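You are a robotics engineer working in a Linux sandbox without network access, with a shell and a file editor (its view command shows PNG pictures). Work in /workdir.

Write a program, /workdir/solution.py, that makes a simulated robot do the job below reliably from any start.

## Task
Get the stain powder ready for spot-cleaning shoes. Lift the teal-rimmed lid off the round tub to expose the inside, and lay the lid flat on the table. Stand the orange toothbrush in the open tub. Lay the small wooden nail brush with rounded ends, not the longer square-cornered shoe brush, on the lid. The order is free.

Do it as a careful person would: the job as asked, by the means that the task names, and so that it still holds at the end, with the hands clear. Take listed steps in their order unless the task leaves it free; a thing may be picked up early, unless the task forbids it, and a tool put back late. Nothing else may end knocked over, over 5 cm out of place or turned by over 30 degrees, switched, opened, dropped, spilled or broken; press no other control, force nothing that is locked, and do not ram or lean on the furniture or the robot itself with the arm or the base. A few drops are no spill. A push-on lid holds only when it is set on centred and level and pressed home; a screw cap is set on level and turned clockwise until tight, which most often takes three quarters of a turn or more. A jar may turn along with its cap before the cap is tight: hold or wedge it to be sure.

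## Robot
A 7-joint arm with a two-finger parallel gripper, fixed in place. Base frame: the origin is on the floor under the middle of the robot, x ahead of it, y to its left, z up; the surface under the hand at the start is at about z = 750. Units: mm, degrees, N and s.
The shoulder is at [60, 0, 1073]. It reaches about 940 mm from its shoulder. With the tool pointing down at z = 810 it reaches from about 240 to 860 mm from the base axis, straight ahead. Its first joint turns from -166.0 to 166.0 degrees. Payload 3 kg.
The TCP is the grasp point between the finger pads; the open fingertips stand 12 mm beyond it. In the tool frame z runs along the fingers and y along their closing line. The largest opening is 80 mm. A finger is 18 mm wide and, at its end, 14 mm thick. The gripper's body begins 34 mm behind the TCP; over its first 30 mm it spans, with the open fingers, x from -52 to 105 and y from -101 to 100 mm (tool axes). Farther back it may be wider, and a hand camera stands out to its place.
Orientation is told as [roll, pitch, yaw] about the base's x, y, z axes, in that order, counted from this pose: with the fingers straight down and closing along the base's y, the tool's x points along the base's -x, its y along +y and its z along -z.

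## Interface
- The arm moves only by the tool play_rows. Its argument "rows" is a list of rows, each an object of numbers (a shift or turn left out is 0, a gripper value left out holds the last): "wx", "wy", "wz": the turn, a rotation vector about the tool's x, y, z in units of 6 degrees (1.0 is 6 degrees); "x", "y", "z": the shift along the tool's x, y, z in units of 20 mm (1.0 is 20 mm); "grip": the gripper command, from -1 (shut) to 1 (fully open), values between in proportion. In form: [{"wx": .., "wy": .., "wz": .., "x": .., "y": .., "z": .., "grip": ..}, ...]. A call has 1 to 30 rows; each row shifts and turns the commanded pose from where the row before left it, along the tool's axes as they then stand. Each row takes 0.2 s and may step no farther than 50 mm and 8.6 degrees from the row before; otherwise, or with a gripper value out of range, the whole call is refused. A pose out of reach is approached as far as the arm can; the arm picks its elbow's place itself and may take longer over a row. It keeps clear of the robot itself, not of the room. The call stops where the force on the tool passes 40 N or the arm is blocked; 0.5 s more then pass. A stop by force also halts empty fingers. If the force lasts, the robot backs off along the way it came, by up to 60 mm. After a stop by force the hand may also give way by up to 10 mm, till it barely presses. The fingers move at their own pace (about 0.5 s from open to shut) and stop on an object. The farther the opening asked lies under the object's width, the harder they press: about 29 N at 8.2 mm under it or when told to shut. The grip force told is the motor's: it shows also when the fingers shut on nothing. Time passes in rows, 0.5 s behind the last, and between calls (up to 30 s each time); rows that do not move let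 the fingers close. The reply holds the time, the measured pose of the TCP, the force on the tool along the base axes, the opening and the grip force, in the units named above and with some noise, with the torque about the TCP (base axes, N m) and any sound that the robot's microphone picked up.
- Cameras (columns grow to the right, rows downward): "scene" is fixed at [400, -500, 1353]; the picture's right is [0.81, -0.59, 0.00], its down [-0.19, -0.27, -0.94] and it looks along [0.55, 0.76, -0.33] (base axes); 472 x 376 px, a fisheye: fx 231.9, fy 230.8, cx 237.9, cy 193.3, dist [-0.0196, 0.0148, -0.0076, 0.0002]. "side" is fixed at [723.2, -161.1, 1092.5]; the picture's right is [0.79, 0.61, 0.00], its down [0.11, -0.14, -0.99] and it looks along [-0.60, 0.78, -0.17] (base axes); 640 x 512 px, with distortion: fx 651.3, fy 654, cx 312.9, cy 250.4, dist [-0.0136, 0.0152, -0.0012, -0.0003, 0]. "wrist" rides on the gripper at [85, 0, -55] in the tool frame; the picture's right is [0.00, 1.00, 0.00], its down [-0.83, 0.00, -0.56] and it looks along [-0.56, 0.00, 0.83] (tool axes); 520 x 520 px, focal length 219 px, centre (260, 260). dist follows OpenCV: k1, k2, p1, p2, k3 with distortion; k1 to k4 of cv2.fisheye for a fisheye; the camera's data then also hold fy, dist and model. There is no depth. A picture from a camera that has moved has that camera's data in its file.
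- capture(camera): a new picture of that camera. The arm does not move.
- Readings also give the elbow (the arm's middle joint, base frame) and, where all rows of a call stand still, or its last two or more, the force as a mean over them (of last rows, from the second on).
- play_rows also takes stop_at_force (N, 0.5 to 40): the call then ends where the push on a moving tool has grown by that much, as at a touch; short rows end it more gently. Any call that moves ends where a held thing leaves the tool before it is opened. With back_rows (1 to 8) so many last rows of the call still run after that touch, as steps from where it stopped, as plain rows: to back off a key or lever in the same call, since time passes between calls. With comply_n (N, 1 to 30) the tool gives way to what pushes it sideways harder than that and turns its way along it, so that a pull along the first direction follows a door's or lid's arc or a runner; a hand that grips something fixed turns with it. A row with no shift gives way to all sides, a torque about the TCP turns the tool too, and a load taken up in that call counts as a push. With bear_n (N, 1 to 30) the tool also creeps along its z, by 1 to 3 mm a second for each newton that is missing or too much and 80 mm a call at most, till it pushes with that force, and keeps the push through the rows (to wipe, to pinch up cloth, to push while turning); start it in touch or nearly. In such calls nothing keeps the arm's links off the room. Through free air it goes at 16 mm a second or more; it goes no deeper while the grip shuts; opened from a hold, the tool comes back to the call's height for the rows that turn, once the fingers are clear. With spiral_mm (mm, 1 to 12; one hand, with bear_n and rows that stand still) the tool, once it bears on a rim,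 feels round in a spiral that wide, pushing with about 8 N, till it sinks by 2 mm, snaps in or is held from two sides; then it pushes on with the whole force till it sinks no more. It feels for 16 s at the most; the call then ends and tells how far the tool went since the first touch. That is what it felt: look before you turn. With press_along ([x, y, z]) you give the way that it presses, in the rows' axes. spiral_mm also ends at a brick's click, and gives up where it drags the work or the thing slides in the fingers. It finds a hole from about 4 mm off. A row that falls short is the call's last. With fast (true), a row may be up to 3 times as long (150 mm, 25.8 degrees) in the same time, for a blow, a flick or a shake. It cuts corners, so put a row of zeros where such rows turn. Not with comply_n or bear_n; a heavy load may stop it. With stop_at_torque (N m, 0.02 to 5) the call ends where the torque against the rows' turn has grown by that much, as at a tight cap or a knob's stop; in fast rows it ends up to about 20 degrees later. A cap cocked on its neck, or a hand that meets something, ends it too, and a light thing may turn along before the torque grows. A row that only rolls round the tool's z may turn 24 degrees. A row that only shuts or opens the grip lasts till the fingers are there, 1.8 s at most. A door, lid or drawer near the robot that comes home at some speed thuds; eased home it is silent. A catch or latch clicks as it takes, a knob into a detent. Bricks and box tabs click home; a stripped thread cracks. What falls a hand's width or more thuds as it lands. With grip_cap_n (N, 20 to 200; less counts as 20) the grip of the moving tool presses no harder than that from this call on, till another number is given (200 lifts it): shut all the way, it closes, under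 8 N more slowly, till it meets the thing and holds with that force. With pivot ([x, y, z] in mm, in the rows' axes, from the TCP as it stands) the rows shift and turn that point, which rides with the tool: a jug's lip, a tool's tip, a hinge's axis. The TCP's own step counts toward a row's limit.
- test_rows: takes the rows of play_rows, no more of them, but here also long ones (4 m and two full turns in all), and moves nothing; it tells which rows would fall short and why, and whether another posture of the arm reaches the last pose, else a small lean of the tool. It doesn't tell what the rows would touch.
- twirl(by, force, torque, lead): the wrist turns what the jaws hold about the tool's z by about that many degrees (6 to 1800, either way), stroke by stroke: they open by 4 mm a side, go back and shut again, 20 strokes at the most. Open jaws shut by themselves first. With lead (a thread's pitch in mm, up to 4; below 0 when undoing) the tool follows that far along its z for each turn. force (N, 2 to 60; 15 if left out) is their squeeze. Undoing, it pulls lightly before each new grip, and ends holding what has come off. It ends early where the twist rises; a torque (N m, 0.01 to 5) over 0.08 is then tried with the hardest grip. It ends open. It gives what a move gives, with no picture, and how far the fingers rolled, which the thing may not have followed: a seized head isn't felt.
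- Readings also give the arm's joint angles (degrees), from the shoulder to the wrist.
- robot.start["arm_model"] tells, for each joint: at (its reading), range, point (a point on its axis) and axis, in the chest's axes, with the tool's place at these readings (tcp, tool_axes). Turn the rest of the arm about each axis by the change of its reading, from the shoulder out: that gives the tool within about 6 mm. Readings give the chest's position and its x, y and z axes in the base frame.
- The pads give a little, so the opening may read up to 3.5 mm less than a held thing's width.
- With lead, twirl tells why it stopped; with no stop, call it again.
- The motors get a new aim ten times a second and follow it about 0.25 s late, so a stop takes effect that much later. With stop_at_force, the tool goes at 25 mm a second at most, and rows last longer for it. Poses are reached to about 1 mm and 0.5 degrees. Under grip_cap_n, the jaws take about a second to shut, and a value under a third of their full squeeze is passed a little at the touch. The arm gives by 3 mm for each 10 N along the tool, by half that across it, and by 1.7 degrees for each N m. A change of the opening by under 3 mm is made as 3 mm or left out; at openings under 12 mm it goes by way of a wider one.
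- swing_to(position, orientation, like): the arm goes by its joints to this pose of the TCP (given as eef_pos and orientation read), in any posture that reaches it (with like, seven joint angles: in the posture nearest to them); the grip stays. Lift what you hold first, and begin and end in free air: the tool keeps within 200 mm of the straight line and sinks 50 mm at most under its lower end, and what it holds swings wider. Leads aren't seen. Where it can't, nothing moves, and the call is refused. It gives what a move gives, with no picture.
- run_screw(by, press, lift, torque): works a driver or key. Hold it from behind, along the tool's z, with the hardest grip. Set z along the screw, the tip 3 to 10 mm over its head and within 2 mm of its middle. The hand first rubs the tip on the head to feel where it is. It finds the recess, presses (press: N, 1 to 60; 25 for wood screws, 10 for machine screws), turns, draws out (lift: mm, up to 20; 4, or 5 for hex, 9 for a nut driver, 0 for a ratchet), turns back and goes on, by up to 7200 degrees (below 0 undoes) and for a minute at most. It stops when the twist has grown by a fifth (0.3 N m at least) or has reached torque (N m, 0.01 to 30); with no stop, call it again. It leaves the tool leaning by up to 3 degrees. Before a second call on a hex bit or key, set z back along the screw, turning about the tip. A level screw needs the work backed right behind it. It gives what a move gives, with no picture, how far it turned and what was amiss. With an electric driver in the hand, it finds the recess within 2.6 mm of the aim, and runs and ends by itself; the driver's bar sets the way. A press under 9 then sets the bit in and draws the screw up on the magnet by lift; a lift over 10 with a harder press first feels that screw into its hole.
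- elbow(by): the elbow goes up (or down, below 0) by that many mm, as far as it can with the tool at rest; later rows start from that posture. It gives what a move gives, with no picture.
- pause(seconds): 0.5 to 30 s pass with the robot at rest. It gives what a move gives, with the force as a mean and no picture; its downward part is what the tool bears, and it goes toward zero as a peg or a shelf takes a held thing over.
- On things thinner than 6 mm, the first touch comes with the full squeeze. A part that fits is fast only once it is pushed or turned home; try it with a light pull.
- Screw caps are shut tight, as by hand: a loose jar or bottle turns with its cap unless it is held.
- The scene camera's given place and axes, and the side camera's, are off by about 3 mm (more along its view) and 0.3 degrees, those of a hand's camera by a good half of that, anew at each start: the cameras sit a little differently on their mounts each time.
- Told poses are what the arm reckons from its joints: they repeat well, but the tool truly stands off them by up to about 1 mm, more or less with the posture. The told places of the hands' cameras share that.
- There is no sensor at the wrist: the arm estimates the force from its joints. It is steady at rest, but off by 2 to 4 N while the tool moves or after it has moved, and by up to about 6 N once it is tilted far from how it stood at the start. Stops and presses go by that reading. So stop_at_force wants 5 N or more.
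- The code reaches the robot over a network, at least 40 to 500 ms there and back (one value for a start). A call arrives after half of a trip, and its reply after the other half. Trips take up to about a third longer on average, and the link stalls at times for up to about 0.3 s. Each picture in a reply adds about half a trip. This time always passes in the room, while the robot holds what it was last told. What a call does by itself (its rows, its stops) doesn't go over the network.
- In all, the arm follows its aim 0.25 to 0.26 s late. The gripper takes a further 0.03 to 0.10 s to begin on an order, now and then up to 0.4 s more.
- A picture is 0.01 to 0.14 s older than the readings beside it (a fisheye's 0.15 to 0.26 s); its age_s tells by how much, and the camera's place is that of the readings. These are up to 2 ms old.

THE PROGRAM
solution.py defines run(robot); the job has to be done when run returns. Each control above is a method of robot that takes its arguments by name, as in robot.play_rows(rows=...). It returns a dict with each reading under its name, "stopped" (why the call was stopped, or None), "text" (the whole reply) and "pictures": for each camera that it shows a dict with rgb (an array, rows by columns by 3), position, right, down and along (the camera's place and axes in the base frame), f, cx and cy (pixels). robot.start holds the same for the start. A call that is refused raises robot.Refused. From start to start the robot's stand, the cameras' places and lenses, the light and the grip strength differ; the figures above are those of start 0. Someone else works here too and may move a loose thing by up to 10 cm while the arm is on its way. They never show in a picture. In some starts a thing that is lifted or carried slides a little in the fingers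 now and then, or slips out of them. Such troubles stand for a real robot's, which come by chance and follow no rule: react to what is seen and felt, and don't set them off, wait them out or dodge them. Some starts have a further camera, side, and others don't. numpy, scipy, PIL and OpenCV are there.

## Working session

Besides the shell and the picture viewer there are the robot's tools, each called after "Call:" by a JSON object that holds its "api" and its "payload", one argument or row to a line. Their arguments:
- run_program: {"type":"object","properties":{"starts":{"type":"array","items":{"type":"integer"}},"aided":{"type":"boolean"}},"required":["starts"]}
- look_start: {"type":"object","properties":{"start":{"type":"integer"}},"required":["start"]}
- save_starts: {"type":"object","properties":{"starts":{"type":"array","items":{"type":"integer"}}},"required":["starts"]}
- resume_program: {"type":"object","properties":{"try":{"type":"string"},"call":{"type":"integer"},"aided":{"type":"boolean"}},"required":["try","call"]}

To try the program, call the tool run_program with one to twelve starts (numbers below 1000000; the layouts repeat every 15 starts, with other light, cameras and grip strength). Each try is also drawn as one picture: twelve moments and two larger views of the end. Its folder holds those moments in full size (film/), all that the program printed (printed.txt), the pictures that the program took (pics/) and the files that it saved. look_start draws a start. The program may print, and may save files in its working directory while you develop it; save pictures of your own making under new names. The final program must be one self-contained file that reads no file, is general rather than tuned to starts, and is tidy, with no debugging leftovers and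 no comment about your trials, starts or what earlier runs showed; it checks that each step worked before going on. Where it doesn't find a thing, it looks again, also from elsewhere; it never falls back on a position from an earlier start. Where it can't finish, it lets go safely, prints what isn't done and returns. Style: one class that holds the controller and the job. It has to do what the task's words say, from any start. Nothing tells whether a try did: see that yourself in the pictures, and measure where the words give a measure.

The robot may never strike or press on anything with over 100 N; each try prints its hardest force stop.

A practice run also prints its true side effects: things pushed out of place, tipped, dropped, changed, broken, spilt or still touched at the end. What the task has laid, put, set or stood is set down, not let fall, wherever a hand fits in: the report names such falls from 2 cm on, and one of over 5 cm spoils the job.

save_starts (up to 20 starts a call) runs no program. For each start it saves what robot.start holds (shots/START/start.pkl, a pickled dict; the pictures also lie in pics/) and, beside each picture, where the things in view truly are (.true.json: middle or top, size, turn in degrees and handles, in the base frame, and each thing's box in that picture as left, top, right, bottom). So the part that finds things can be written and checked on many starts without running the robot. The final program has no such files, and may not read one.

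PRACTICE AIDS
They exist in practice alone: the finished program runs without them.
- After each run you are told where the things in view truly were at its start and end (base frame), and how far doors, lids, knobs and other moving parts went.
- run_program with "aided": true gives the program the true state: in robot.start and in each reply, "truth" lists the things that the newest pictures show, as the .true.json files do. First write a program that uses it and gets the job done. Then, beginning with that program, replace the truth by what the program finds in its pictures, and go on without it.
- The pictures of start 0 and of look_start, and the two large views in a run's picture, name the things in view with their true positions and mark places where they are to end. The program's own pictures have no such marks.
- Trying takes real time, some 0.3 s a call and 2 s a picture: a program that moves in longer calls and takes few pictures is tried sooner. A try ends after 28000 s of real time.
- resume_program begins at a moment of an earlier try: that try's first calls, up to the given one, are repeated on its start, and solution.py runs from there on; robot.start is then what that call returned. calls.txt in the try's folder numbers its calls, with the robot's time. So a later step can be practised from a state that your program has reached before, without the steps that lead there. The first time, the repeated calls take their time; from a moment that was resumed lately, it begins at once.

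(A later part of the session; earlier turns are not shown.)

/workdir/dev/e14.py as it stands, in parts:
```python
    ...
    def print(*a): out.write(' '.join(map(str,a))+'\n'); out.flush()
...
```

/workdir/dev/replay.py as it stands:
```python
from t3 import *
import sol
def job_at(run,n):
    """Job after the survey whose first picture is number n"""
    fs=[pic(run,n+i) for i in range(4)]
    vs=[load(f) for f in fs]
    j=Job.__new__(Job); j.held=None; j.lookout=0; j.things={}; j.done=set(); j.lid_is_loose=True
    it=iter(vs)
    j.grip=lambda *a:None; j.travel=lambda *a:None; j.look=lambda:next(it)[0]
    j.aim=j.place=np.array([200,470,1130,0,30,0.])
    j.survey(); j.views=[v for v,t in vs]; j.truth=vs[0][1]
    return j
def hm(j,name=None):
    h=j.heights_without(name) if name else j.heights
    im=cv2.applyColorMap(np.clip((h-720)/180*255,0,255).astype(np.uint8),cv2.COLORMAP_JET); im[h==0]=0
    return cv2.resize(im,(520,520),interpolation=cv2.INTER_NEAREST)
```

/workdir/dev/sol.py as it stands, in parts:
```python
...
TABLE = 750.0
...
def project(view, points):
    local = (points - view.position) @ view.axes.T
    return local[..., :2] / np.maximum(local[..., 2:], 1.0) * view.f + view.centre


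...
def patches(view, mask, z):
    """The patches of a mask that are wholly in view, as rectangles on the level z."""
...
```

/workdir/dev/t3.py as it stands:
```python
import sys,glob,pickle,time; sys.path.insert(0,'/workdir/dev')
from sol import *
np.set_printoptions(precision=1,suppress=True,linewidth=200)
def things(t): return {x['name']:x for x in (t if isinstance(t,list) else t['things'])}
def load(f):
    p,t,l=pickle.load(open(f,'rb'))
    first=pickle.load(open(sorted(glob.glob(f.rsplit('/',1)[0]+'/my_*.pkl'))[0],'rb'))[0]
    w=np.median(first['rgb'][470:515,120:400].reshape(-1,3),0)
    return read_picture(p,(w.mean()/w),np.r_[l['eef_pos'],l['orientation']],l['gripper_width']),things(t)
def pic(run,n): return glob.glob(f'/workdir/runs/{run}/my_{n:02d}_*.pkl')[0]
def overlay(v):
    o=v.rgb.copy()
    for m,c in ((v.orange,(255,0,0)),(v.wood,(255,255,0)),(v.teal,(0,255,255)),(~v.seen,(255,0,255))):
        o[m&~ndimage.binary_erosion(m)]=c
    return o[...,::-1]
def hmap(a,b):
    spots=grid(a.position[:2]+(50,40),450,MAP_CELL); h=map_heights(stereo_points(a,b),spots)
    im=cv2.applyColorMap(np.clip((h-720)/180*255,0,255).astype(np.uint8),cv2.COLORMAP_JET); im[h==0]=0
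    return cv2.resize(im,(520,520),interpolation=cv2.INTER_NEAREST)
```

```bash
cd /workdir && sed -i 's#runs/{sys.argv\[1\]}\*#runs/{sys.argv[1]}#' dev/lg.py; cat dev/lg.py; python dev/lg.py '037_start6' nail,tooth,q 'lay_nail|pick_up|PRINT|recover|set_down|carry|shift|stand|watch' | sed -n 1,100p
```

```text
import sys,re,glob
run=sys.argv[1]; keep=sys.argv[2].split(',') if len(sys.argv)>2 else ['tub','tooth','nail','lid']; pat=sys.argv[3] if len(sys.argv)>3 else '.'
for f in sorted(glob.glob(f'/workdir/runs/{run}/log.txt')):
    print('==',f.split('/')[-2])
    for l in open(f):
        if not re.search(pat,l): continue
        l=l.rstrip()
        if 'q' not in keep: l=re.sub(r' q \[.*','',l)
        for n in ('tub','tooth','nail','lid'):
            if n not in keep: l=re.sub(r' %s\[[^]]*\] y-?\d+ t\d+'%n,'',l)
        l=l.replace('stopped in row','STOP').replace('the force on the tool ','')
        print(re.sub(' +',' ',l)[:170])
== 037_start6
11 watch_tub:489 11.7 [246,569,1036,0,0,0] w 80.0 tooth[380,450,758] y0 t0 nail[360,580,767] y0 t0 q [59,10,13,110,-2,59,74]
12 watch_tub:490 PIC my_04_watch_tub tooth[380,450,758] y0 t0 nail[360,580,767] y0 t0
53 pick_up:639 74.6 [207,471,1130,0,30,0] w 59.8 tooth[380,450,758] y0 t0 nail[360,580,767] y0 t0 q [35,-4,26,114,28,85,54]
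54 pick_up:640 76.7 [360,579,1080,0,0,1] w 59.8 tooth[380,450,758] y0 t0 nail[360,580,767] y0 t0 q [41,19,24,92,-8,69,66]
55 pick_up:640 79.3 [359,579,843,0,0,1] w 59.8 tooth[380,450,758] y0 t0 nail[351,623,767] y4 t0 q [45,36,19,103,-16,42,71]
56 pick_up:642 PIC my_09_pick_up tooth[380,450,758] y0 t0 nail[348,639,767] y7 t0
PRINT Trouble: the nail brush is no longer where it was
57 recover:422 81.2 [359,578,878,0,0,1] w 59.8 tooth[380,450,758] y0 t0 nail[344,659,767] y8 t0 q [44,33,20,103,-14,45,70]
68 pick_up:639 93.4 [206,470,1130,0,30,0] w 39.8 tooth[380,450,758] y0 t0 nail[344,659,767] y8 t0 q [37,-4,23,114,27,85,55]
69 pick_up:640 94.8 [311,449,1079,0,0,-1] w 39.8 tooth[380,450,758] y0 t0 nail[344,659,767] y8 t0 q [34,-6,25,124,3,61,59]
70 pick_up:640 97.5 [311,448,832,0,0,-1] w 39.8 tooth[380,450,758] y0 t0 nail[344,659,767] y8 t0 q [38,20,20,134,-15,27,72]
71 pick_up:642 PIC my_14_pick_up tooth[380,450,758] y0 t0 nail[344,659,767] y8 t0
72 pick_up:648 98.6 [314,447,831,0,0,-1] w 39.8 tooth[380,450,758] y0 t0 nail[344,659,767] y8 t0 q [38,20,20,134,-15,27,71]
73 pick_up:642 PIC my_15_pick_up tooth[380,450,758] y0 t0 nail[344,659,767] y8 t0
74 pick_up:648 99.7 [316,449,833,0,0,0] w 39.8 tooth[380,450,758] y0 t0 nail[344,659,767] y8 t0 q [38,20,20,133,-15,27,71]
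75 pick_up:649 103.7 [316,449,764,0,0,0] w 39.8 tooth[380,450,758] y0 t0 nail[344,659,767] y8 t0 q [42,30,14,131,-21,20,75]
76 pick_up:653 104.8 [316,449,765,0,0,0] w 13.6 tooth[380,450,759] y1 t4 nail[344,659,767] y8 t0 q [42,30,14,131,-21,20,75]
77 pick_up:658 PIC my_16_pick_up tooth[380,450,759] y1 t4 nail[344,659,767] y8 t0
78 pick_up:659 106.2 [316,449,795,0,0,0] w 13.6 tooth[380,450,789] y1 t4 HELD[-64,1,6] nail[344,659,767] y8 t0 q [40,26,17,132,-18,23,73]
79 watch_tub:489 108.1 [316,449,920,0,0,0] w 13.6 tooth[380,450,914] y1 t4 HELD[-64,1,6] nail[344,659,767] y8 t0 q [35,8,24,133,-5,39,64]
80 watch_tub:489 110.3 [241,571,1035,0,0,0] w 13.6 tooth[305,572,1029] y0 t4 HELD[-64,1,6] nail[344,659,767] y8 t0 q [44,12,30,110,-6,59,77]
81 watch_tub:490 PIC my_17_watch_tub tooth[305,572,1029] y0 t4 nail[344,659,767] y8 t0
82 stand_toot:727 114.1 [155,586,1063,0,78,-32] w 13.6 tooth[161,581,998] y-30 t78 HELD[-65,0,6] nail[344,659,767] y8 t0 q [25,15,40,121,78,70,49]
83 stand_toot:729 117.5 [154,586,993,0,78,-32] w 13.6 tooth[161,582,927] y-30 t78 HELD[-66,0,6] nail[344,659,767] y8 t0 q [27,24,38,121,76,65,42]
84 stand_toot:730 119.1 [140,594,942,0,78,-32] w 13.6 tooth[147,590,877] y-30 t78 HELD[-66,0,6] nail[344,659,767] y8 t0 q [30,31,38,120,76,61,37]
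85 stand_toot:731 122.2 [140,595,913,0,78,-32] w 13.6 tooth[147,590,848] y-30 t78 HELD[-65,0,6] nail[344,659,767] y8 t0 STOP 12: changed by as much q [31,35,37,118,76,59,
86 stand_toot:732 123.0 [140,595,914,0,78,-32] w 13.6 tooth[147,590,849] y-30 t78 HELD[-65,0,5] nail[344,659,767] y8 t0 q [31,35,37,118,76,60,35]
87 stand_toot:733 124.4 [140,595,914,0,78,-32] w 19.6 tooth[147,590,848] y-30 t78 HELD[-66,0,6] nail[344,659,767] y8 t0 q [31,35,37,118,76,60,35]
88 stand_toot:734 125.4 [140,595,914,0,78,-32] w 59.6 tooth[147,590,848] y-30 t78 HELD[-66,0,6] nail[344,659,767] y8 t0 q [31,35,37,118,76,60,35]
89 stand_toot:735 127.5 [179,570,958,0,78,-32] w 59.6 tooth[147,590,848] y-30 t78 nail[344,659,767] y8 t0 q [26,27,36,121,73,66,39]
PRINT Trouble: the hand has no room at the nail brush
100 recover:422 140.2 [222,470,1160,0,30,0] w 80.0 tooth[147,590,848] y-30 t78 nail[344,659,767] y8 t0 q [19,-4,39,109,27,90,54]
PRINT Trouble: the hand has no room at the nail brush
110 recover:422 149.5 [292,530,1161,0,30,0] w 80.0 tooth[147,590,848] y-30 t78 nail[344,659,767] y8 t0 q [20,16,43,89,15,92,62]
120 pick_up:639 159.2 [186,381,1131,0,30,0] w 40.0 tooth[147,590,848] y-30 t78 nail[344,659,767] y8 t0 q [17,-24,36,129,35,93,43]
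121 pick_up:640 162.8 [138,678,1089,1,21,89] w 40.0 tooth[147,590,848] y-30 t78 nail[344,659,767] y8 t0 STOP 15: the arm was blocked; the commanded pose i q [68,56,44,34,
PRINT Trouble: STOP 15: the arm was blocked; the commanded pose is now the measured one
122 recover:422 164.1 [137,680,1095,1,21,89] w 40.0 tooth[147,590,848] y-30 t78 nail[344,659,767] y8 t0 q [73,58,38,25,-31,121,1]
PRINT Trouble while withdrawing: the arm fell short of its aim
132 pick_up:639 175.2 [187,380,1131,0,30,0] w 40.0 tooth[147,590,848] y-30 t78 nail[344,659,767] y8 t0 q [13,-25,38,128,36,94,41]
133 pick_up:640 178.9 [136,681,1087,0,21,90] w 40.0 tooth[147,590,848] y-30 t78 nail[344,659,767] y8 t0 q [72,59,42,27,-35,120,1]
PRINT Trouble: the arm fell short of its aim
134 recover:422 179.7 [136,681,1088,0,21,90] w 40.0 tooth[147,590,848] y-30 t78 nail[344,659,767] y8 t0 q [72,59,42,27,-35,120,1]
PRINT Trouble while withdrawing: the arm fell short of its aim
144 pick_up:639 190.9 [186,380,1131,0,30,0] w 60.0 tooth[147,590,848] y-30 t78 nail[344,659,767] y8 t0 q [7,-27,43,128,38,96,39]
145 pick_up:640 193.8 [344,659,1081,0,-15,9] w 60.0 tooth[147,590,848] y-30 t78 nail[344,659,767] y8 t0 q [33,35,49,81,-41,72,79]
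146 pick_up:640 196.4 [344,658,846,0,-15,9] w 60.0 tooth[147,590,848] y-30 t78 nail[344,659,767] y8 t0 q [38,50,38,89,-56,52,91]
147 pick_up:642 PIC my_38_pick_up tooth[147,590,848] y-30 t78 nail[344,659,767] y8 t0
148 pick_up:648 197.5 [348,659,847,0,-15,9] w 60.0 tooth[147,590,848] y-30 t78 nail[344,659,767] y8 t0 q [38,51,38,88,-55,52,91]
149 pick_up:642 PIC my_39_pick_up tooth[147,590,848] y-30 t78 nail[344,659,767] y8 t0
150 pick_up:648 198.6 [348,658,846,0,-15,8] w 60.0 tooth[147,590,848] y-30 t78 nail[344,659,767] y8 t0 q [38,50,38,88,-55,52,92]
151 pick_up:649 202.6 [348,658,778,0,-15,8] w 60.0 tooth[147,590,848] y-30 t78 nail[344,659,767] y8 t0 q [41,57,33,86,-59,48,94]
152 pick_up:653 203.7 [349,658,778,0,-15,8] w 35.4 tooth[147,590,848] y-30 t78 nail[344,658,767] y8 t0 q [41,57,33,85,-59,48,94]
153 pick_up:658 PIC my_40_pick_up tooth[147,590,848] y-30 t78 nail[344,658,767] y8 t0
154 pick_up:659 205.2 [349,658,808,0,-15,8] w 35.4 tooth[147,590,848] y-30 t78 nail[344,657,797] y8 t0 HELD[8,0,9] q [40,54,35,87,-57,49,93]
PRINT Trouble: the nail brush is not held as planned
155 recover:417 207.0 [349,658,938,0,-15,8] w 35.4 tooth[147,590,848] y-30 t78 nail[344,657,927] y8 t0 HELD[8,0,9] q [34,43,43,89,-50,59,87]
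156 recover:417 207.8 [349,658,938,0,-15,8] w 35.4 tooth[147,590,848] y-30 t78 nail[344,657,927] y8 t0 HELD[7,0,9] q [34,43,43,89,-50,59,87]
157 recover:417 209.6 [349,658,818,0,-15,8] w 35.4 tooth[147,590,848] y-30 t78 nail[344,658,807] y8 t0 HELD[8,1,9] q [39,53,35,88,-56,50,92]
158 recover:418 213.1 [350,658,778,0,-15,8] w 35.4 tooth[147,590,848] y-30 t78 nail[345,657,767] y8 t0 HELD[7,0,9] q [40,57,34,86,-59,48,94]
159 recover:419 213.9 [350,658,778,0,-15,8] w 60.5 tooth[147,590,848] y-30 t78 nail[345,657,767] y8 t0 HELD[7,0,9] q [40,57,34,86,-59,48,94]
160 recover:422 215.6 [342,657,812,0,-15,8] w 60.5 tooth[147,590,848] y-30 t78 nail[345,657,767] y8 t0 q [40,53,35,88,-57,49,94]
171 pick_up:639 229.6 [187,380,1130,0,30,0] w 40.0 tooth[147,590,848] y-30 t78 nail[345,657,767] y8 t0 q [16,-24,36,129,36,93,42]
172 pick_up:640 233.2 [136,682,1086,0,21,90] w 40.0 tooth[147,590,848] y-30 t78 nail[345,657,767] y8 t0 q [72,58,42,28,-35,120,1]
PRINT Trouble: the arm fell short of its aim
173 recover:422 234.0 [136,681,1087,0,21,90] w 40.0 tooth[147,590,848] y-30 t78 nail[345,657,767] y8 t0 q [72,58,42,27,-35,120,1]
PRINT Trouble while withdrawing: the arm fell short of its aim
183 pick_up:639 245.1 [186,380,1131,0,30,0] w 60.0 tooth[147,590,848] y-30 t78 nail[345,657,767] y8 t0 q [9,-27,42,129,38,95,40]
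184 pick_up:640 247.9 [333,655,1080,0,0,10] w 60.0 tooth[147,590,848] y-30 t78 nail[345,657,767] y8 t0 q [35,38,47,73,-27,79,71]
185 pick_up:640 250.6 [333,654,843,0,0,10] w 60.0 tooth[147,590,848] y-30 t78 nail[345,657,767] y8 t0 q [36,52,39,85,-38,55,77]
186 pick_up:642 PIC my_49_pick_up tooth[147,590,848] y-30 t78 nail[345,657,767] y8 t0
187 pick_up:648 251.6 [335,653,843,0,0,8] w 60.0 tooth[147,590,848] y-30 t78 nail[345,657,767] y8 t0 q [36,52,39,85,-37,55,78]
188 pick_up:642 PIC my_50_pick_up tooth[147,590,848] y-30 t78 nail[345,657,767] y8 t0
189 pick_up:648 252.7 [335,653,843,0,0,8] w 60.0 tooth[147,590,848] y-30 t78 nail[345,657,767] y8 t0 q [36,52,39,85,-37,55,78]
190 pick_up:649 256.8 [335,654,775,0,0,8] w 60.0 tooth[147,590,848] y-30 t78 nail[345,657,767] y8 t0 q [39,59,35,83,-39,50,79]
191 pick_up:653 257.9 [335,654,776,0,0,8] w 35.4 tooth[147,590,848] y-30 t78 nail[345,656,767] y9 t0 q [39,59,35,83,-39,50,79]
192 pick_up:658 PIC my_51_pick_up tooth[147,590,848] y-30 t78 nail[345,656,767] y9 t0
193 pick_up:659 259.4 [336,653,805,0,0,8] w 35.4 tooth[147,590,848] y-30 t78 nail[346,655,797] y9 t0 HELD[-11,1,8] q [38,55,36,84,-38,52,78]
194 lay_nail_b:684 260.6 [335,654,864,0,0,8] w 35.4 tooth[147,590,848] y-30 t78 nail[346,655,856] y9 t0 HELD[-11,0,8] q [36,50,40,85,-36,57,78]
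195 lay_nail_b:684 263.1 [263,454,865,0,0,7] w 35.4 tooth[147,590,848] y-30 t78 nail[273,456,856] y8 t0 HELD[-10,0,9] q [11,20,51,136,-30,33,79]
196 lay_nail_b:684 265.5 [58,444,865,0,0,6] w 35.4 tooth[147,590,848] y-30 t78 nail[68,445,856] y7 t0 HELD[-10,0,9] q [23,13,62,147,-24,28,101]
197 lay_nail_b:685 PIC my_52_lay_nail_brush tooth[147,590,848] y-30 t78 nail[68,445,856] y7 t0
198 set_down:664 267.2 [58,444,802,0,0,6] w 35.4 tooth[147,590,848] y-30 t78 nail[68,445,794] y7 t0 HELD[-10,0,8] q [46,21,37,145,-37,21,111]
199 set_down:666 269.7 [58,444,785,0,0,6] w 35.4 tooth[147,590,848] y-30 t78 nail[68,445,776] y7 t0 HELD[-10,0,9] STOP 9: changed by as much a q [62,21,22,145,-29,16,105]
200 set_down:668 270.8 [58,444,785,0,0,6] w 60.5 tooth[147,590,848] y-30 t78 nail[68,445,776] y7 t0 HELD[-10,0,9] q [62,21,22,145,-29,16,105]
201 set_down:669 272.2 [59,444,845,0,0,6] w 60.5 tooth[147,590,848] y-30 t78 nail[68,445,776] y7 t0 q [53,10,34,147,-14,23,94]
212 pick_up:639 284.6 [186,380,1130,0,30,0] w 40.0 tooth[147,590,848] y-30 t78 nail[68,445,776] y7 t0 q [46,-19,11,130,28,87,50]
213 pick_up:640 288.4 [136,682,1085,0,21,90] w 40.0 tooth[147,590,848] y-30 t78 nail[68,445,776] y7 t0 q [79,58,19,24,-17,120,-3]
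PRINT Trouble: the arm fell short of its aim
214 recover:422 289.3 [135,682,1086,0,21,90] w 40.0 tooth[147,590,848] y-30 t78 nail[68,445,776] y7 t0 q [79,57,19,24,-17,119,-3]
PRINT Trouble while withdrawing: the arm fell short of its aim
224 pick_up:639 300.6 [186,380,1130,0,30,0] w 40.0 tooth[147,590,848] y-30 t78 nail[68,445,776] y7 t0 q [39,-20,17,130,29,88,48]
225 pick_up:640 304.8 [135,683,1086,0,21,90] w 40.0 tooth[147,590,848] y-30 t78 nail[68,445,776] y7 t0 q [76,56,27,28,-24,118,-1]
PRINT Trouble: the arm fell short of its aim
226 recover:422 305.8 [135,681,1089,0,21,90] w 40.0 tooth[147,590,848] y-30 t78 nail[68,445,776] y7 t0 q [77,57,26,25,-23,119,-2]
PRINT Trouble while withdrawing: the arm fell short of its aim
236 pick_up:639 318.0 [185,381,1130,0,30,0] w 40.0 tooth[147,590,848] y-30 t78 nail[68,445,776] y7 t0 q [35,-21,21,130,31,89,48]
237 pick_up:640 321.5 [135,683,1085,0,21,90] w 40.0 tooth[147,590,848] y-30 t78 nail[68,445,776] y7 t0 q [77,58,29,24,-26,120,-1]
PRINT Trouble: the arm fell short of its aim
```

```bash
cd /workdir && python dev/lg.py '037_start8' nail,tooth,q 'lay_nail|pick_up|PRINT|recover|set_down|carry|shift|stand|watch' | sed -n 3,75p | sed 's/tooth\[330,450,758\] y0 t0//'
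```

```text
12 watch_tub:490 PIC my_04_watch_tub  nail[310,580,767] y0 t0
53 pick_up:639 75.3 [206,471,1130,0,30,0] w 59.7  nail[310,580,767] y0 t0 q [36,-4,25,114,28,85,54]
54 pick_up:640 77.5 [304,583,1080,0,0,2] w 59.7  nail[310,580,767] y0 t0 q [43,16,26,98,-7,67,70]
55 pick_up:640 80.1 [304,583,843,0,0,2] w 59.7  nail[310,580,767] y0 t0 q [47,34,20,108,-17,40,77]
56 pick_up:642 PIC my_09_pick_up  nail[310,580,767] y0 t0
57 pick_up:648 81.2 [304,582,843,0,0,0] w 59.7  nail[310,580,767] y0 t0 q [48,34,20,108,-17,40,78]
58 pick_up:642 PIC my_10_pick_up  nail[310,580,767] y0 t0
59 pick_up:648 82.3 [304,582,843,0,0,0] w 59.7  nail[310,580,767] y0 t0 q [48,34,20,108,-17,40,78]
60 pick_up:649 86.4 [304,582,774,0,0,0] w 59.7  nail[310,580,767] y0 t0 q [50,42,17,106,-20,34,79]
61 pick_up:653 88.0 [304,582,774,0,0,0] w 35.5  nail[310,583,767] y0 t0 q [50,42,17,106,-20,34,79]
62 pick_up:658 PIC my_11_pick_up  nail[310,583,767] y0 t0
63 pick_up:659 89.5 [304,583,805,0,0,0] w 36.4  nail[307,568,772] y3 t44 HELD[-3,-15,33] q [49,38,18,107,-18,37,79]
64 lay_nail_b:684 90.2 [304,583,809,0,0,0] w 0.0  nail[306,587,767] y3 t0 HELD[-2,4,42] STOP 1: the held thing left the tool; the commande q [49,3
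PRINT Trouble: STOP 1: the held thing left the tool; the commanded pose is now the measured one
65 recover:422 91.9 [305,583,844,0,0,0] w 0.0  nail[306,587,767] y3 t0 q [48,34,19,108,-16,40,77]
76 pick_up:639 104.5 [206,470,1130,0,30,0] w 40.0  nail[306,587,767] y3 t0 q [39,-4,22,114,27,85,54]
77 pick_up:640 106.0 [257,450,1080,0,0,-1] w 40.0  nail[306,587,767] y3 t0 q [38,-11,26,128,5,61,62]
78 pick_up:640 108.6 [257,451,832,0,0,0] w 40.0  nail[306,587,767] y3 t0 q [41,18,23,138,-16,25,78]
79 pick_up:642 PIC my_16_pick_up  nail[306,587,767] y3 t0
80 pick_up:648 109.7 [259,452,832,0,0,0] w 40.0  nail[306,587,767] y3 t0 q [40,18,23,138,-16,25,77]
81 pick_up:642 PIC my_17_pick_up  nail[306,587,767] y3 t0
82 pick_up:648 110.8 [260,452,832,0,0,0] w 40.0  nail[306,587,767] y3 t0 q [40,18,23,138,-16,25,77]
83 pick_up:649 114.9 [260,452,765,0,0,0] w 40.0  nail[306,587,767] y3 t0 q [46,28,15,135,-24,18,83]
84 pick_up:653 115.9 [260,452,764,0,0,0] w 13.4 tooth[330,451,759] y-1 t11 nail[306,587,767] y3 t0 q [46,28,15,135,-24,18,83]
85 pick_up:658 PIC my_18_pick_up tooth[330,451,759] y-1 t11 nail[306,587,767] y3 t0
86 pick_up:659 117.4 [260,452,794,0,0,0] w 13.4 tooth[330,451,789] y-1 t11 HELD[-70,-1,5] nail[306,587,767] y3 t0 q [44,24,19,136,-20,21,81]
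87 watch_tub:489 119.3 [260,452,920,0,0,0] w 13.4 tooth[330,450,915] y-1 t11 HELD[-70,-1,5] nail[306,587,767] y3 t0 q [37,5,28,138,-3,37,68]
88 watch_tub:489 121.5 [181,575,1035,0,0,0] w 13.3 tooth[251,574,1027] y0 t8 HELD[-70,-1,8] nail[306,587,767] y3 t0 q [45,10,33,112,-6,58,82]
89 watch_tub:490 PIC my_19_watch_tub tooth[251,574,1027] y0 t8 nail[306,587,767] y3 t0
90 stand_toot:727 125.5 [93,587,1063,-1,78,-27] w 13.3 tooth[95,586,989] y-27 t84 HELD[-73,0,13] nail[306,587,767] y3 t0 q [28,14,43,122,78,70,48]
91 stand_toot:729 128.9 [92,588,993,-1,78,-27] w 13.3 tooth[95,587,918] y-27 t84 HELD[-74,0,13] nail[306,587,767] y3 t0 q [30,24,41,122,76,65,42]
92 stand_toot:730 130.6 [78,595,943,-1,78,-27] w 13.3 tooth[85,591,869] y-28 t80 HELD[-74,0,8] nail[306,587,767] y3 t0 q [33,31,40,121,76,60,37]
93 stand_toot:731 133.3 [78,595,920,0,78,-27] w 13.3 tooth[90,588,847] y-28 t75 HELD[-74,0,1] nail[306,587,767] y3 t0 STOP 10: changed by as much q [34,34,39,120,75,59,35
94 stand_toot:732 134.1 [78,596,920,-1,78,-27] w 13.3 tooth[90,589,848] y-28 t75 HELD[-74,0,2] nail[306,587,767] y3 t0 q [34,34,39,120,75,59,35]
95 stand_toot:733 135.2 [77,596,920,0,78,-27] w 19.2 tooth[90,589,847] y-27 t75 HELD[-75,0,1] nail[306,587,767] y3 t0 q [34,34,39,120,75,59,35]
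96 stand_toot:734 136.2 [77,596,920,0,78,-27] w 59.7 tooth[90,589,847] y-27 t75 HELD[-75,0,1] nail[306,587,767] y3 t0 q [34,34,39,120,75,59,35]
97 stand_toot:735 138.3 [117,575,966,0,78,-27] w 59.7 tooth[90,589,847] y-27 t75 nail[306,587,767] y3 t0 q [29,26,39,122,73,65,39]
108 pick_up:639 150.8 [206,471,1130,0,30,0] w 59.7 tooth[90,589,847] y-27 t75 nail[306,587,767] y3 t0 q [20,-5,41,114,29,86,54]
109 pick_up:640 152.7 [300,590,1080,0,0,4] w 59.7 tooth[90,589,847] y-27 t75 nail[306,587,767] y3 t0 q [32,19,40,96,-13,69,72]
110 pick_up:640 155.3 [300,590,844,0,0,4] w 59.7 tooth[90,589,847] y-27 t75 nail[308,588,767] y3 t0 q [38,37,31,106,-27,43,81]
111 pick_up:642 PIC my_24_pick_up tooth[90,589,847] y-27 t75 nail[345,610,767] y3 t0
PRINT Trouble: the nail brush is no longer where it was
112 recover:422 157.3 [300,590,879,0,0,4] w 59.7 tooth[90,589,847] y-27 t75 nail[356,617,767] y2 t0 q [37,34,33,106,-25,46,79]
123 pick_up:639 169.5 [206,471,1130,0,30,0] w 59.7 tooth[90,589,847] y-27 t75 nail[356,617,767] y2 t0 q [21,-5,39,114,29,85,54]
124 pick_up:640 171.6 [336,619,1080,0,-15,4] w 59.7 tooth[90,589,847] y-27 t75 nail[356,617,767] y2 t0 q [38,23,36,92,-30,66,80]
125 pick_up:640 174.2 [336,620,846,0,-15,4] w 59.7 tooth[90,589,847] y-27 t75 nail[356,617,767] y2 t0 q [44,41,27,99,-46,44,94]
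126 pick_up:642 PIC my_29_pick_up tooth[90,589,847] y-27 t75 nail[356,617,767] y2 t0
127 pick_up:648 175.3 [339,618,844,0,-15,3] w 59.7 tooth[90,589,847] y-27 t75 nail[356,617,767] y2 t0 q [44,40,26,99,-46,44,95]
128 pick_up:642 PIC my_30_pick_up tooth[90,589,847] y-27 t75 nail[356,617,767] y2 t0
129 pick_up:648 176.4 [339,618,844,0,-15,3] w 59.7 tooth[90,589,847] y-27 t75 nail[356,617,767] y2 t0 q [44,40,26,99,-46,44,95]
130 pick_up:649 180.5 [339,618,776,0,-15,3] w 59.7 tooth[90,589,847] y-27 t75 nail[356,617,767] y2 t0 q [47,48,22,96,-50,40,99]
131 pick_up:653 182.1 [339,618,776,0,-15,3] w 35.5 tooth[90,589,847] y-27 t75 nail[356,619,767] y2 t0 q [47,48,22,97,-50,40,98]
132 pick_up:658 PIC my_31_pick_up tooth[90,589,847] y-27 t75 nail[356,619,767] y2 t0
133 pick_up:659 183.6 [339,618,806,0,-15,3] w 0.0 tooth[90,589,847] y-27 t75 nail[356,619,767] y3 t0 HELD[-6,0,42] STOP 3: the held thing left the tool; the commande q [4
PRINT Trouble: STOP 3: the held thing left the tool; the commanded pose is now the measured one
134 recover:422 185.2 [332,617,840,0,-15,3] w 0.0 tooth[90,589,847] y-27 t75 nail[356,619,767] y3 t0 q [45,40,25,100,-45,43,96]
145 pick_up:639 198.1 [206,470,1130,0,30,0] w 60.1 tooth[90,589,847] y-27 t75 nail[356,619,767] y3 t0 q [27,-4,33,114,28,85,54]
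146 pick_up:640 200.3 [324,619,1080,0,-15,5] w 60.1 tooth[90,589,847] y-27 t75 nail[356,619,767] y3 t0 q [42,21,32,94,-27,64,79]
147 pick_up:640 203.0 [324,618,845,0,-15,5] w 60.1 tooth[90,589,847] y-27 t75 nail[356,619,767] y3 t0 q [48,38,22,101,-42,42,93]
148 pick_up:642 PIC my_36_pick_up tooth[90,589,847] y-27 t75 nail[356,619,767] y3 t0
149 pick_up:648 204.1 [324,620,845,0,-15,3] w 60.1 tooth[90,589,847] y-27 t75 nail[356,619,767] y3 t0 q [49,39,22,100,-42,43,94]
150 pick_up:642 PIC my_37_pick_up tooth[90,589,847] y-27 t75 nail[356,619,767] y3 t0
151 pick_up:648 205.2 [324,620,845,0,-15,3] w 60.1 tooth[90,589,847] y-27 t75 nail[356,619,767] y3 t0 q [49,39,22,101,-42,43,94]
152 pick_up:649 209.3 [325,619,776,0,-15,3] w 60.1 tooth[90,589,847] y-27 t75 nail[356,619,767] y3 t0 q [50,47,19,98,-47,38,98]
153 pick_up:653 210.9 [324,619,776,0,-15,3] w 35.5 tooth[90,589,847] y-27 t75 nail[357,621,767] y2 t0 q [50,47,19,98,-47,38,98]
154 pick_up:658 PIC my_38_pick_up tooth[90,589,847] y-27 t75 nail[357,621,767] y2 t0
155 pick_up:659 212.4 [325,619,806,0,-15,3] w 35.5 tooth[90,589,847] y-27 t75 nail[357,621,797] y2 t0 HELD[-29,0,17] q [49,43,20,99,-45,40,96]
PRINT Trouble: the nail brush is not held as planned
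156 recover:417 214.2 [325,620,936,0,-15,3] w 35.5 tooth[90,589,847] y-27 t75 nail[357,621,928] y2 t0 HELD[-29,0,16] q [46,30,26,101,-35,50,88]
157 recover:417 215.1 [325,620,936,0,-15,3] w 35.5 tooth[90,589,847] y-27 t75 nail[357,621,927] y2 t0 HELD[-28,0,17] q [46,30,26,101,-35,50,88]
158 recover:417 216.9 [325,620,816,0,-15,3] w 35.5 tooth[90,589,847] y-27 t75 nail[357,621,807] y2 t0 HELD[-29,0,17] q [49,42,21,99,-44,41,96]
159 recover:418 220.8 [326,619,776,0,-15,3] w 35.5 tooth[90,589,847] y-27 t75 nail[358,621,767] y2 t0 HELD[-29,0,17] STOP 14: changed by as much q [51,47,19,98,-46,38,98]
160 recover:419 221.8 [326,619,776,0,-15,3] w 59.5 tooth[90,589,847] y-27 t75 nail[358,621,767] y2 t0 HELD[-29,0,17] q [51,47,19,98,-46,38,98]
```

View /workdir/runs/037_start8/film.png

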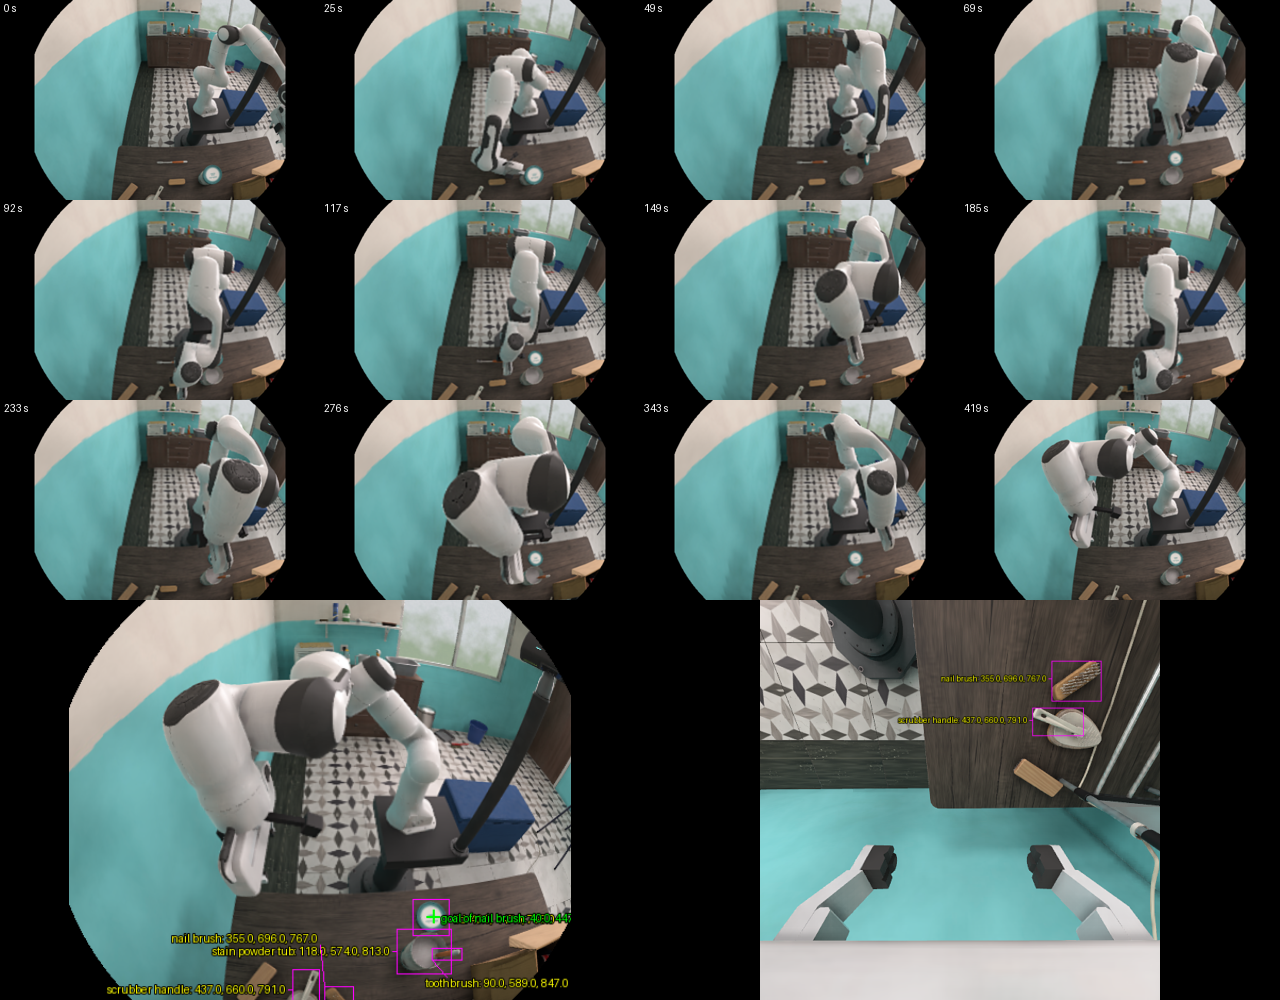

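```bash
cd /workdir && python dev/lg.py '037_start8' nail,q '.' | awk '$1>=161 || $1=="PRINT"' | grep -v 'survey:43[0-7].*PIC' | sed -n 1,200p | grep -v 'survey' | sed -n 4,50p | cut -c1-190; grep -n 'heard' runs/037_start8/log.txt | cut -c1-60,150-400
```

```text
PRINT Trouble: STOP 3: the held thing left the tool; the commanded pose is now the measured one
PRINT Trouble: the nail brush is not held as planned
161 recover:422 223.5 [318,619,810,0,-15,3] w 59.5 nail[358,621,767] y2 t0 q [50,42,20,100,-44,40,97]
172 pick_up:639 236.6 [207,470,1130,0,30,0] w 59.5 nail[358,621,767] y2 t0 q [34,-4,26,114,28,85,54]
173 pick_up:640 238.9 [353,624,1080,0,0,4] w 59.5 nail[358,621,767] y2 t0 q [45,27,24,81,-11,73,67]
174 pick_up:640 241.6 [352,623,843,0,0,4] w 59.5 nail[358,621,767] y2 t0 q [47,43,20,93,-19,47,72]
175 pick_up:642 PIC my_43_pick_up nail[358,621,767] y2 t0
176 pick_up:648 242.7 [355,624,843,0,0,2] w 59.5 nail[358,621,767] y2 t0 q [47,43,20,92,-18,47,73]
177 pick_up:642 PIC my_44_pick_up nail[358,621,767] y2 t0
178 pick_up:648 243.8 [355,624,843,0,0,2] w 59.5 nail[358,621,767] y2 t0 q [47,43,20,92,-18,47,73]
179 pick_up:649 247.9 [354,623,775,0,0,2] w 59.5 nail[358,621,767] y2 t0 q [49,50,18,90,-20,42,74]
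180 pick_up:653 249.4 [354,623,775,0,0,2] w 35.5 nail[358,624,767] y2 t0 q [49,50,18,90,-20,42,74]
181 pick_up:658 PIC my_45_pick_up nail[358,624,767] y2 t0
182 pick_up:659 250.9 [355,623,805,0,0,2] w 35.5 nail[358,624,797] y2 t0 HELD[-3,1,8] q [48,46,18,92,-19,44,73]
183 lay_nail_b:684 252.6 [355,623,911,0,0,2] w 0.0 nail[355,696,767] y-56 t180 HELD[-3,73,144] STOP 5: the held thing left the tool; the commande q [46,36,21,92,-15,53,71
PRINT Trouble: STOP 5: the held thing left the tool; the commanded pose is now the measured one
184 recover:422 254.3 [356,623,947,0,0,2] w 0.0 nail[355,696,767] y-56 t180 q [46,33,22,91,-14,57,70]
PRINT Trouble: the nail brush is not in sight
195 recover:422 266.9 [221,470,1161,0,30,0] w 80.0 nail[355,696,767] y-56 t180 q [36,-3,23,109,26,90,55]
PRINT Trouble: the nail brush is not in sight
205 recover:422 276.0 [291,530,1161,0,30,0] w 80.0 nail[355,696,767] y-56 t180 q [33,13,27,89,19,93,59]
215 pick_up:639 285.5 [186,380,1130,0,30,0] w 39.9 nail[355,696,767] y-56 t180 q [33,-21,22,130,31,89,47]
216 pick_up:640 289.8 [37,702,1084,0,20,120] w 39.9 nail[355,696,767] y-56 t180 q [86,60,32,23,-36,117,-22]
217 pick_up:640 290.8 [37,703,1079,0,20,120] w 39.9 nail[355,696,767] y-56 t180 STOP 2: the arm was blocked; the commanded pose is q [84,56,33,30,-34,114,-20]
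PRINT Trouble: STOP 2: the arm was blocked; the commanded pose is now the measured one
218 recover:422 291.6 [37,703,1081,0,20,120] w 39.9 nail[355,696,767] y-56 t180 q [86,56,25,29,-29,114,-22]
PRINT Trouble while withdrawing: the arm fell short of its aim
228 pick_up:639 303.1 [185,381,1130,0,30,0] w 39.9 nail[355,696,767] y-56 t180 q [42,-20,15,130,29,87,49]
229 pick_up:640 309.2 [34,702,1078,0,20,119] w 39.9 nail[355,696,767] y-56 t180 q [106,59,-39,29,22,113,-33]
230 pick_up:640 310.2 [35,705,1070,0,20,119] w 39.9 nail[355,696,767] y-56 t180 STOP 2: the arm was blocked; the commanded pose is q [105,60,-39,28,22,113,-33]
PRINT Trouble: STOP 2: the arm was blocked; the commanded pose is now the measured one
231 recover:422 311.1 [34,705,1072,0,20,119] w 39.9 nail[355,696,767] y-56 t180 q [105,60,-38,26,22,114,-33]
PRINT Trouble while withdrawing: the arm fell short of its aim
PRINT Trouble: the hand has no room at the toothbrush
242 recover:422 325.4 [201,380,1161,0,30,0] w 80.0 nail[355,696,767] y-56 t180 q [124,-37,-53,126,0,84,78]
PRINT Trouble: the toothbrush is not in sight
252 recover:422 335.7 [362,439,1161,0,30,0] w 80.0 nail[355,696,767] y-56 t180 q [158,-31,-94,96,-3,93,66]
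PRINT Trouble: the nail brush is not in sight
262 recover:422 346.0 [92,450,1162,0,30,0] w 80.0 nail[355,696,767] y-56 t180 q [133,-27,-50,125,9,74,84]
PRINT Trouble: the arm fell short of its aim
267 recover:422 353.0 [498,432,1158,0,8,0] w 80.0 nail[355,696,767] y-56 t180 q [164,-48,-89,84,-40,96,70]
PRINT Trouble while withdrawing: the arm fell short of its aim
PRINT Trouble: the arm fell short of its aim
272 recover:422 356.7 [498,432,1157,0,8,0] w 80.0 nail[355,696,767] y-56 t180 q [163,-47,-90,84,-40,96,70]
PRINT Trouble while withdrawing: the arm fell short of its aim
PRINT Trouble: the arm fell short of its aim
277 recover:422 360.4 [497,433,1158,0,8,0] w 80.0 nail[355,696,767] y-56 t180 q [163,-47,-89,84,-40,96,70]
20:20 pry_lid:534 27.6 [180,549,860,90,0,68] w 12.0  tub[122['heard: pop'] q [35,46,22,110,68,83,-60]
```

```bash
cd /workdir && grep -E '^(2[4-9][0-9]) ' runs/037_start8/log.txt | grep -v PIC | sed -E 's/ (tub|lid|tooth|nail)\[[^]]*\] y-?[0-9]+ t[0-9]+//g' | cut -c1-150 | head -60
```

```text
240 survey:437 322.6 [186,380,1131,0,30,0] w 80.0    q [124,-37,-54,132,0,79,78]
242 recover:422 325.4 [201,380,1161,0,30,0] w 80.0    q [124,-37,-53,126,0,84,78]
243 survey:434 326.3 [201,380,1161,0,30,0] w 80.0    q [124,-36,-53,126,0,84,78]
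244 survey:437 328.5 [377,395,1154,0,8,0] w 80.0    q [128,-23,-69,112,-15,80,64]
246 survey:437 329.8 [378,445,1155,0,8,0] w 80.0    q [147,-14,-87,104,-7,79,61]
248 survey:437 331.1 [376,482,1155,0,8,0] w 80.0    q [163,-23,-97,98,-16,82,69]
250 survey:437 332.6 [346,439,1130,0,30,0] w 80.0    q [155,-30,-92,103,-3,88,66]
252 recover:422 335.7 [362,439,1161,0,30,0] w 80.0    q [158,-31,-94,96,-3,93,66]
253 survey:434 336.5 [362,439,1161,0,30,0] w 80.0    q [158,-31,-94,96,-3,93,66]
254 survey:437 339.4 [106,404,1154,0,8,0] w 80.0    q [125,-35,-37,133,-13,75,97]
256 survey:437 340.7 [108,455,1154,0,8,0] w 80.0    q [130,-25,-42,125,-9,74,93]
258 survey:437 342.0 [107,490,1155,0,8,0] w 80.0    q [132,-17,-45,119,-4,73,89]
260 survey:437 343.5 [76,451,1131,0,30,0] w 80.0    q [135,-27,-51,129,9,69,84]
262 recover:422 346.0 [92,450,1162,0,30,0] w 80.0    q [133,-27,-50,125,9,74,84]
263 survey:434 346.9 [92,450,1161,0,30,0] w 80.0    q [133,-27,-50,125,9,74,84]
264 survey:437 351.0 [497,423,1153,0,8,0] w 80.0    q [163,-32,-103,87,-24,88,61]
266 survey:437 352.2 [498,432,1154,0,8,0] w 80.0    q [163,-47,-90,84,-39,95,70]
267 recover:422 353.0 [498,432,1158,0,8,0] w 80.0    q [164,-48,-89,84,-40,96,70]
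268 survey:434 353.9 [498,431,1157,0,8,0] w 80.0    q [163,-48,-90,84,-40,96,70]
269 survey:437 354.8 [497,425,1153,0,8,0] w 80.0    q [161,-47,-89,86,-40,95,70]
271 survey:437 355.9 [496,433,1154,0,8,0] w 80.0    q [163,-47,-90,85,-40,95,70]
272 recover:422 356.7 [498,432,1157,0,8,0] w 80.0    q [163,-47,-90,84,-40,96,70]
273 survey:434 357.6 [498,432,1157,0,8,0] w 80.0    q [163,-47,-90,84,-40,96,70]
274 survey:437 358.4 [496,426,1154,0,8,0] w 80.0    q [161,-47,-89,86,-40,95,70]
276 survey:437 359.5 [496,434,1153,0,8,0] w 80.0    q [163,-46,-90,85,-39,95,70]
277 recover:422 360.4 [497,433,1158,0,8,0] w 80.0    q [163,-47,-89,84,-40,96,70]
278 survey:434 361.2 [497,433,1158,0,8,0] w 80.0    q [163,-47,-90,84,-40,96,70]
279 survey:437 362.1 [496,425,1154,0,8,0] w 80.0    q [161,-47,-89,86,-40,95,70]
281 survey:437 363.2 [498,434,1154,0,8,0] w 80.0    q [163,-47,-90,84,-40,95,70]
282 recover:422 364.0 [498,433,1158,0,8,0] w 80.0    q [164,-47,-90,84,-40,96,70]
283 survey:434 364.9 [498,432,1158,0,8,-1] w 80.0    q [164,-47,-90,84,-40,96,70]
284 survey:437 365.7 [497,425,1154,0,8,0] w 80.0    q [161,-47,-89,86,-40,95,70]
286 survey:437 366.8 [497,434,1154,0,8,0] w 80.0    q [164,-47,-90,84,-40,95,70]
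287 recover:422 367.7 [498,433,1158,1,8,0] w 80.0    q [163,-47,-90,84,-40,95,70]
288 survey:434 368.6 [498,433,1158,1,8,0] w 80.0    q [163,-47,-90,84,-40,95,70]
289 survey:437 369.5 [497,424,1154,0,8,0] w 80.0    q [161,-47,-89,86,-39,95,70]
291 survey:437 370.6 [498,431,1155,0,8,0] w 80.0    q [163,-47,-90,84,-39,95,70]
292 recover:422 371.4 [500,432,1159,0,8,0] w 80.0    q [164,-47,-90,83,-39,96,70]
293 survey:434 372.2 [500,432,1159,0,8,0] w 80.0    q [164,-47,-90,83,-39,96,70]
294 survey:437 373.1 [497,425,1154,0,8,0] w 80.0    q [161,-47,-89,86,-39,95,70]
296 survey:437 374.4 [496,434,1154,0,8,0] w 80.0    q [163,-46,-91,84,-38,95,70]
297 recover:422 375.4 [497,432,1158,1,8,0] w 80.0    q [163,-44,-92,85,-36,94,68]
298 survey:434 376.2 [497,433,1158,1,8,0] w 80.0    q [163,-44,-92,85,-36,94,68]
299 survey:437 377.1 [497,426,1154,0,8,0] w 80.0    q [162,-44,-92,86,-36,93,68]
```

```bash
cd /workdir/dev && cat > a.py <<'EOF'
from replay import *
ims=[]
for run,n in (('037_start6',40),('037_start8',38),('037_start8',45)):
    v,t=load(pic(run,n)); ims.append(overlay(v))
row=[]
for n in (47,51,49):
    v,t=load(pic('037_start8',n))
    c=project(v,np.array([355,696,767.])).astype(int); print(c)
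    o=np.pad(overlay(v),((60,60),(60,60),(0,0)))[c[1]:c[1]+120,c[0]:c[0]+120]
    row.append(cv2.resize(o,(520,520),interpolation=cv2.INTER_NEAREST))
    print([(p.at.round(),round(p.length),round(p.width),round(p.fill,2)) for p in patches(v,v.wood,TABLE+28)])
cv2.imwrite('/tmp/o.png',np.vstack([np.hstack(ims),np.hstack(row)]))
EOF
python a.py; grep -c . /workdir/runs/037_start8/log.txt; python - <<'EOF'
import pickle,glob
for f in sorted(glob.glob('/workdir/runs/037_start8/my_*.pkl'))[40:60]:
    p,t,l=pickle.load(open(f,'rb'))
    t=t if isinstance(t,list) else t['things']
    print(f[-18:],[(x['name'],x.get('centre'),x.get('angle'),x.get('turned')) for x in t if 'scrubber' in x['name']])
print(t)
EOF
```

```text
[357 249]
[(array([399., 674.]), 49, 15, np.float64(0.47)), (array([338., 685.]), 103, 49, np.float64(0.56))]
[336 218]
[(array([341., 688.]), 101, 47, np.float64(0.5))]
[365 335]
[]
412
8/my_40_survey.pkl []
8/my_41_survey.pkl [('scrubber handle', [437.0, 660.0, 792.0], None, None)]
8/my_42_survey.pkl []
/my_43_pick_up.pkl [('scrubber handle', [437.0, 660.0, 792.0], None, None), ('white scrubber', [463.0, 733.0, 778.0], None, None), ('scrubber pad', [460.0, 725.0, 759.0], None, None)]
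/my_44_pick_up.pkl [('scrubber handle', [437.0, 660.0, 792.0], None, None), ('white scrubber', [463.0, 733.0, 778.0], None, None), ('scrubber pad', [460.0, 725.0, 759.0], None, None)]
/my_45_pick_up.pkl [('scrubber handle', [437.0, 660.0, 792.0], None, None), ('scrubber pad', [460.0, 725.0, 759.0], None, None), ('white scrubber', [463.0, 733.0, 778.0], None, None)]
8/my_46_survey.pkl []
8/my_47_survey.pkl []
8/my_48_survey.pkl [('scrubber handle', [437.0, 660.0, 792.0], None, None)]
8/my_49_survey.pkl []
8/my_50_survey.pkl [('scrubber handle', [437.0, 660.0, 792.0], None, None)]
8/my_51_survey.pkl [('scrubber handle', [437.0, 660.0, 792.0], None, None)]
8/my_52_survey.pkl [('scrubber handle', [437.0, 660.0, 792.0], None, None), ('white scrubber', [463.0, 733.0, 778.0], None, None)]
8/my_53_survey.pkl [('scrubber handle', [437.0, 660.0, 792.0], None, None), ('white scrubber', [463.0, 733.0, 778.0], None, None)]
8/my_54_survey.pkl []
8/my_55_survey.pkl []
8/my_56_survey.pkl []
8/my_57_survey.pkl []
8/my_58_survey.pkl []
8/my_59_survey.pkl []
[{'name': 'stain powder tub', 'centre': [118.0, 574.0, 813.0], 'size': [104.0, 104.0, 125.0], 'yaw': -1.0, 'tilt': 0, 'foot_top_z': [750.0, 875.0]}, {'name': 'toothbrush', 'centre': [90.0, 589.0, 847.0], 'size': [190.0, 15.0, 17.0], 'yaw': -27.0, 'tilt': 75, 'foot_top_z': [753.0, 941.0], 'handles': [[78.0, 596.0, 883.0]]}, {'name': 'nail brush', 'centre': [355.0, 696.0, 767.0], 'size': [95.0, 36.0, 34.0], 'yaw': -56.0, 'tilt': 180, 'foot_top_z': [750.0, 784.0]}, {'name': 'lid', 'centre': [40.0, 447.0, 755.0], 'size': [112.0, 112.0, 10.0], 'yaw': -2.0, 'tilt': 0, 'foot_top_z': [750.0, 759.0]}]
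```

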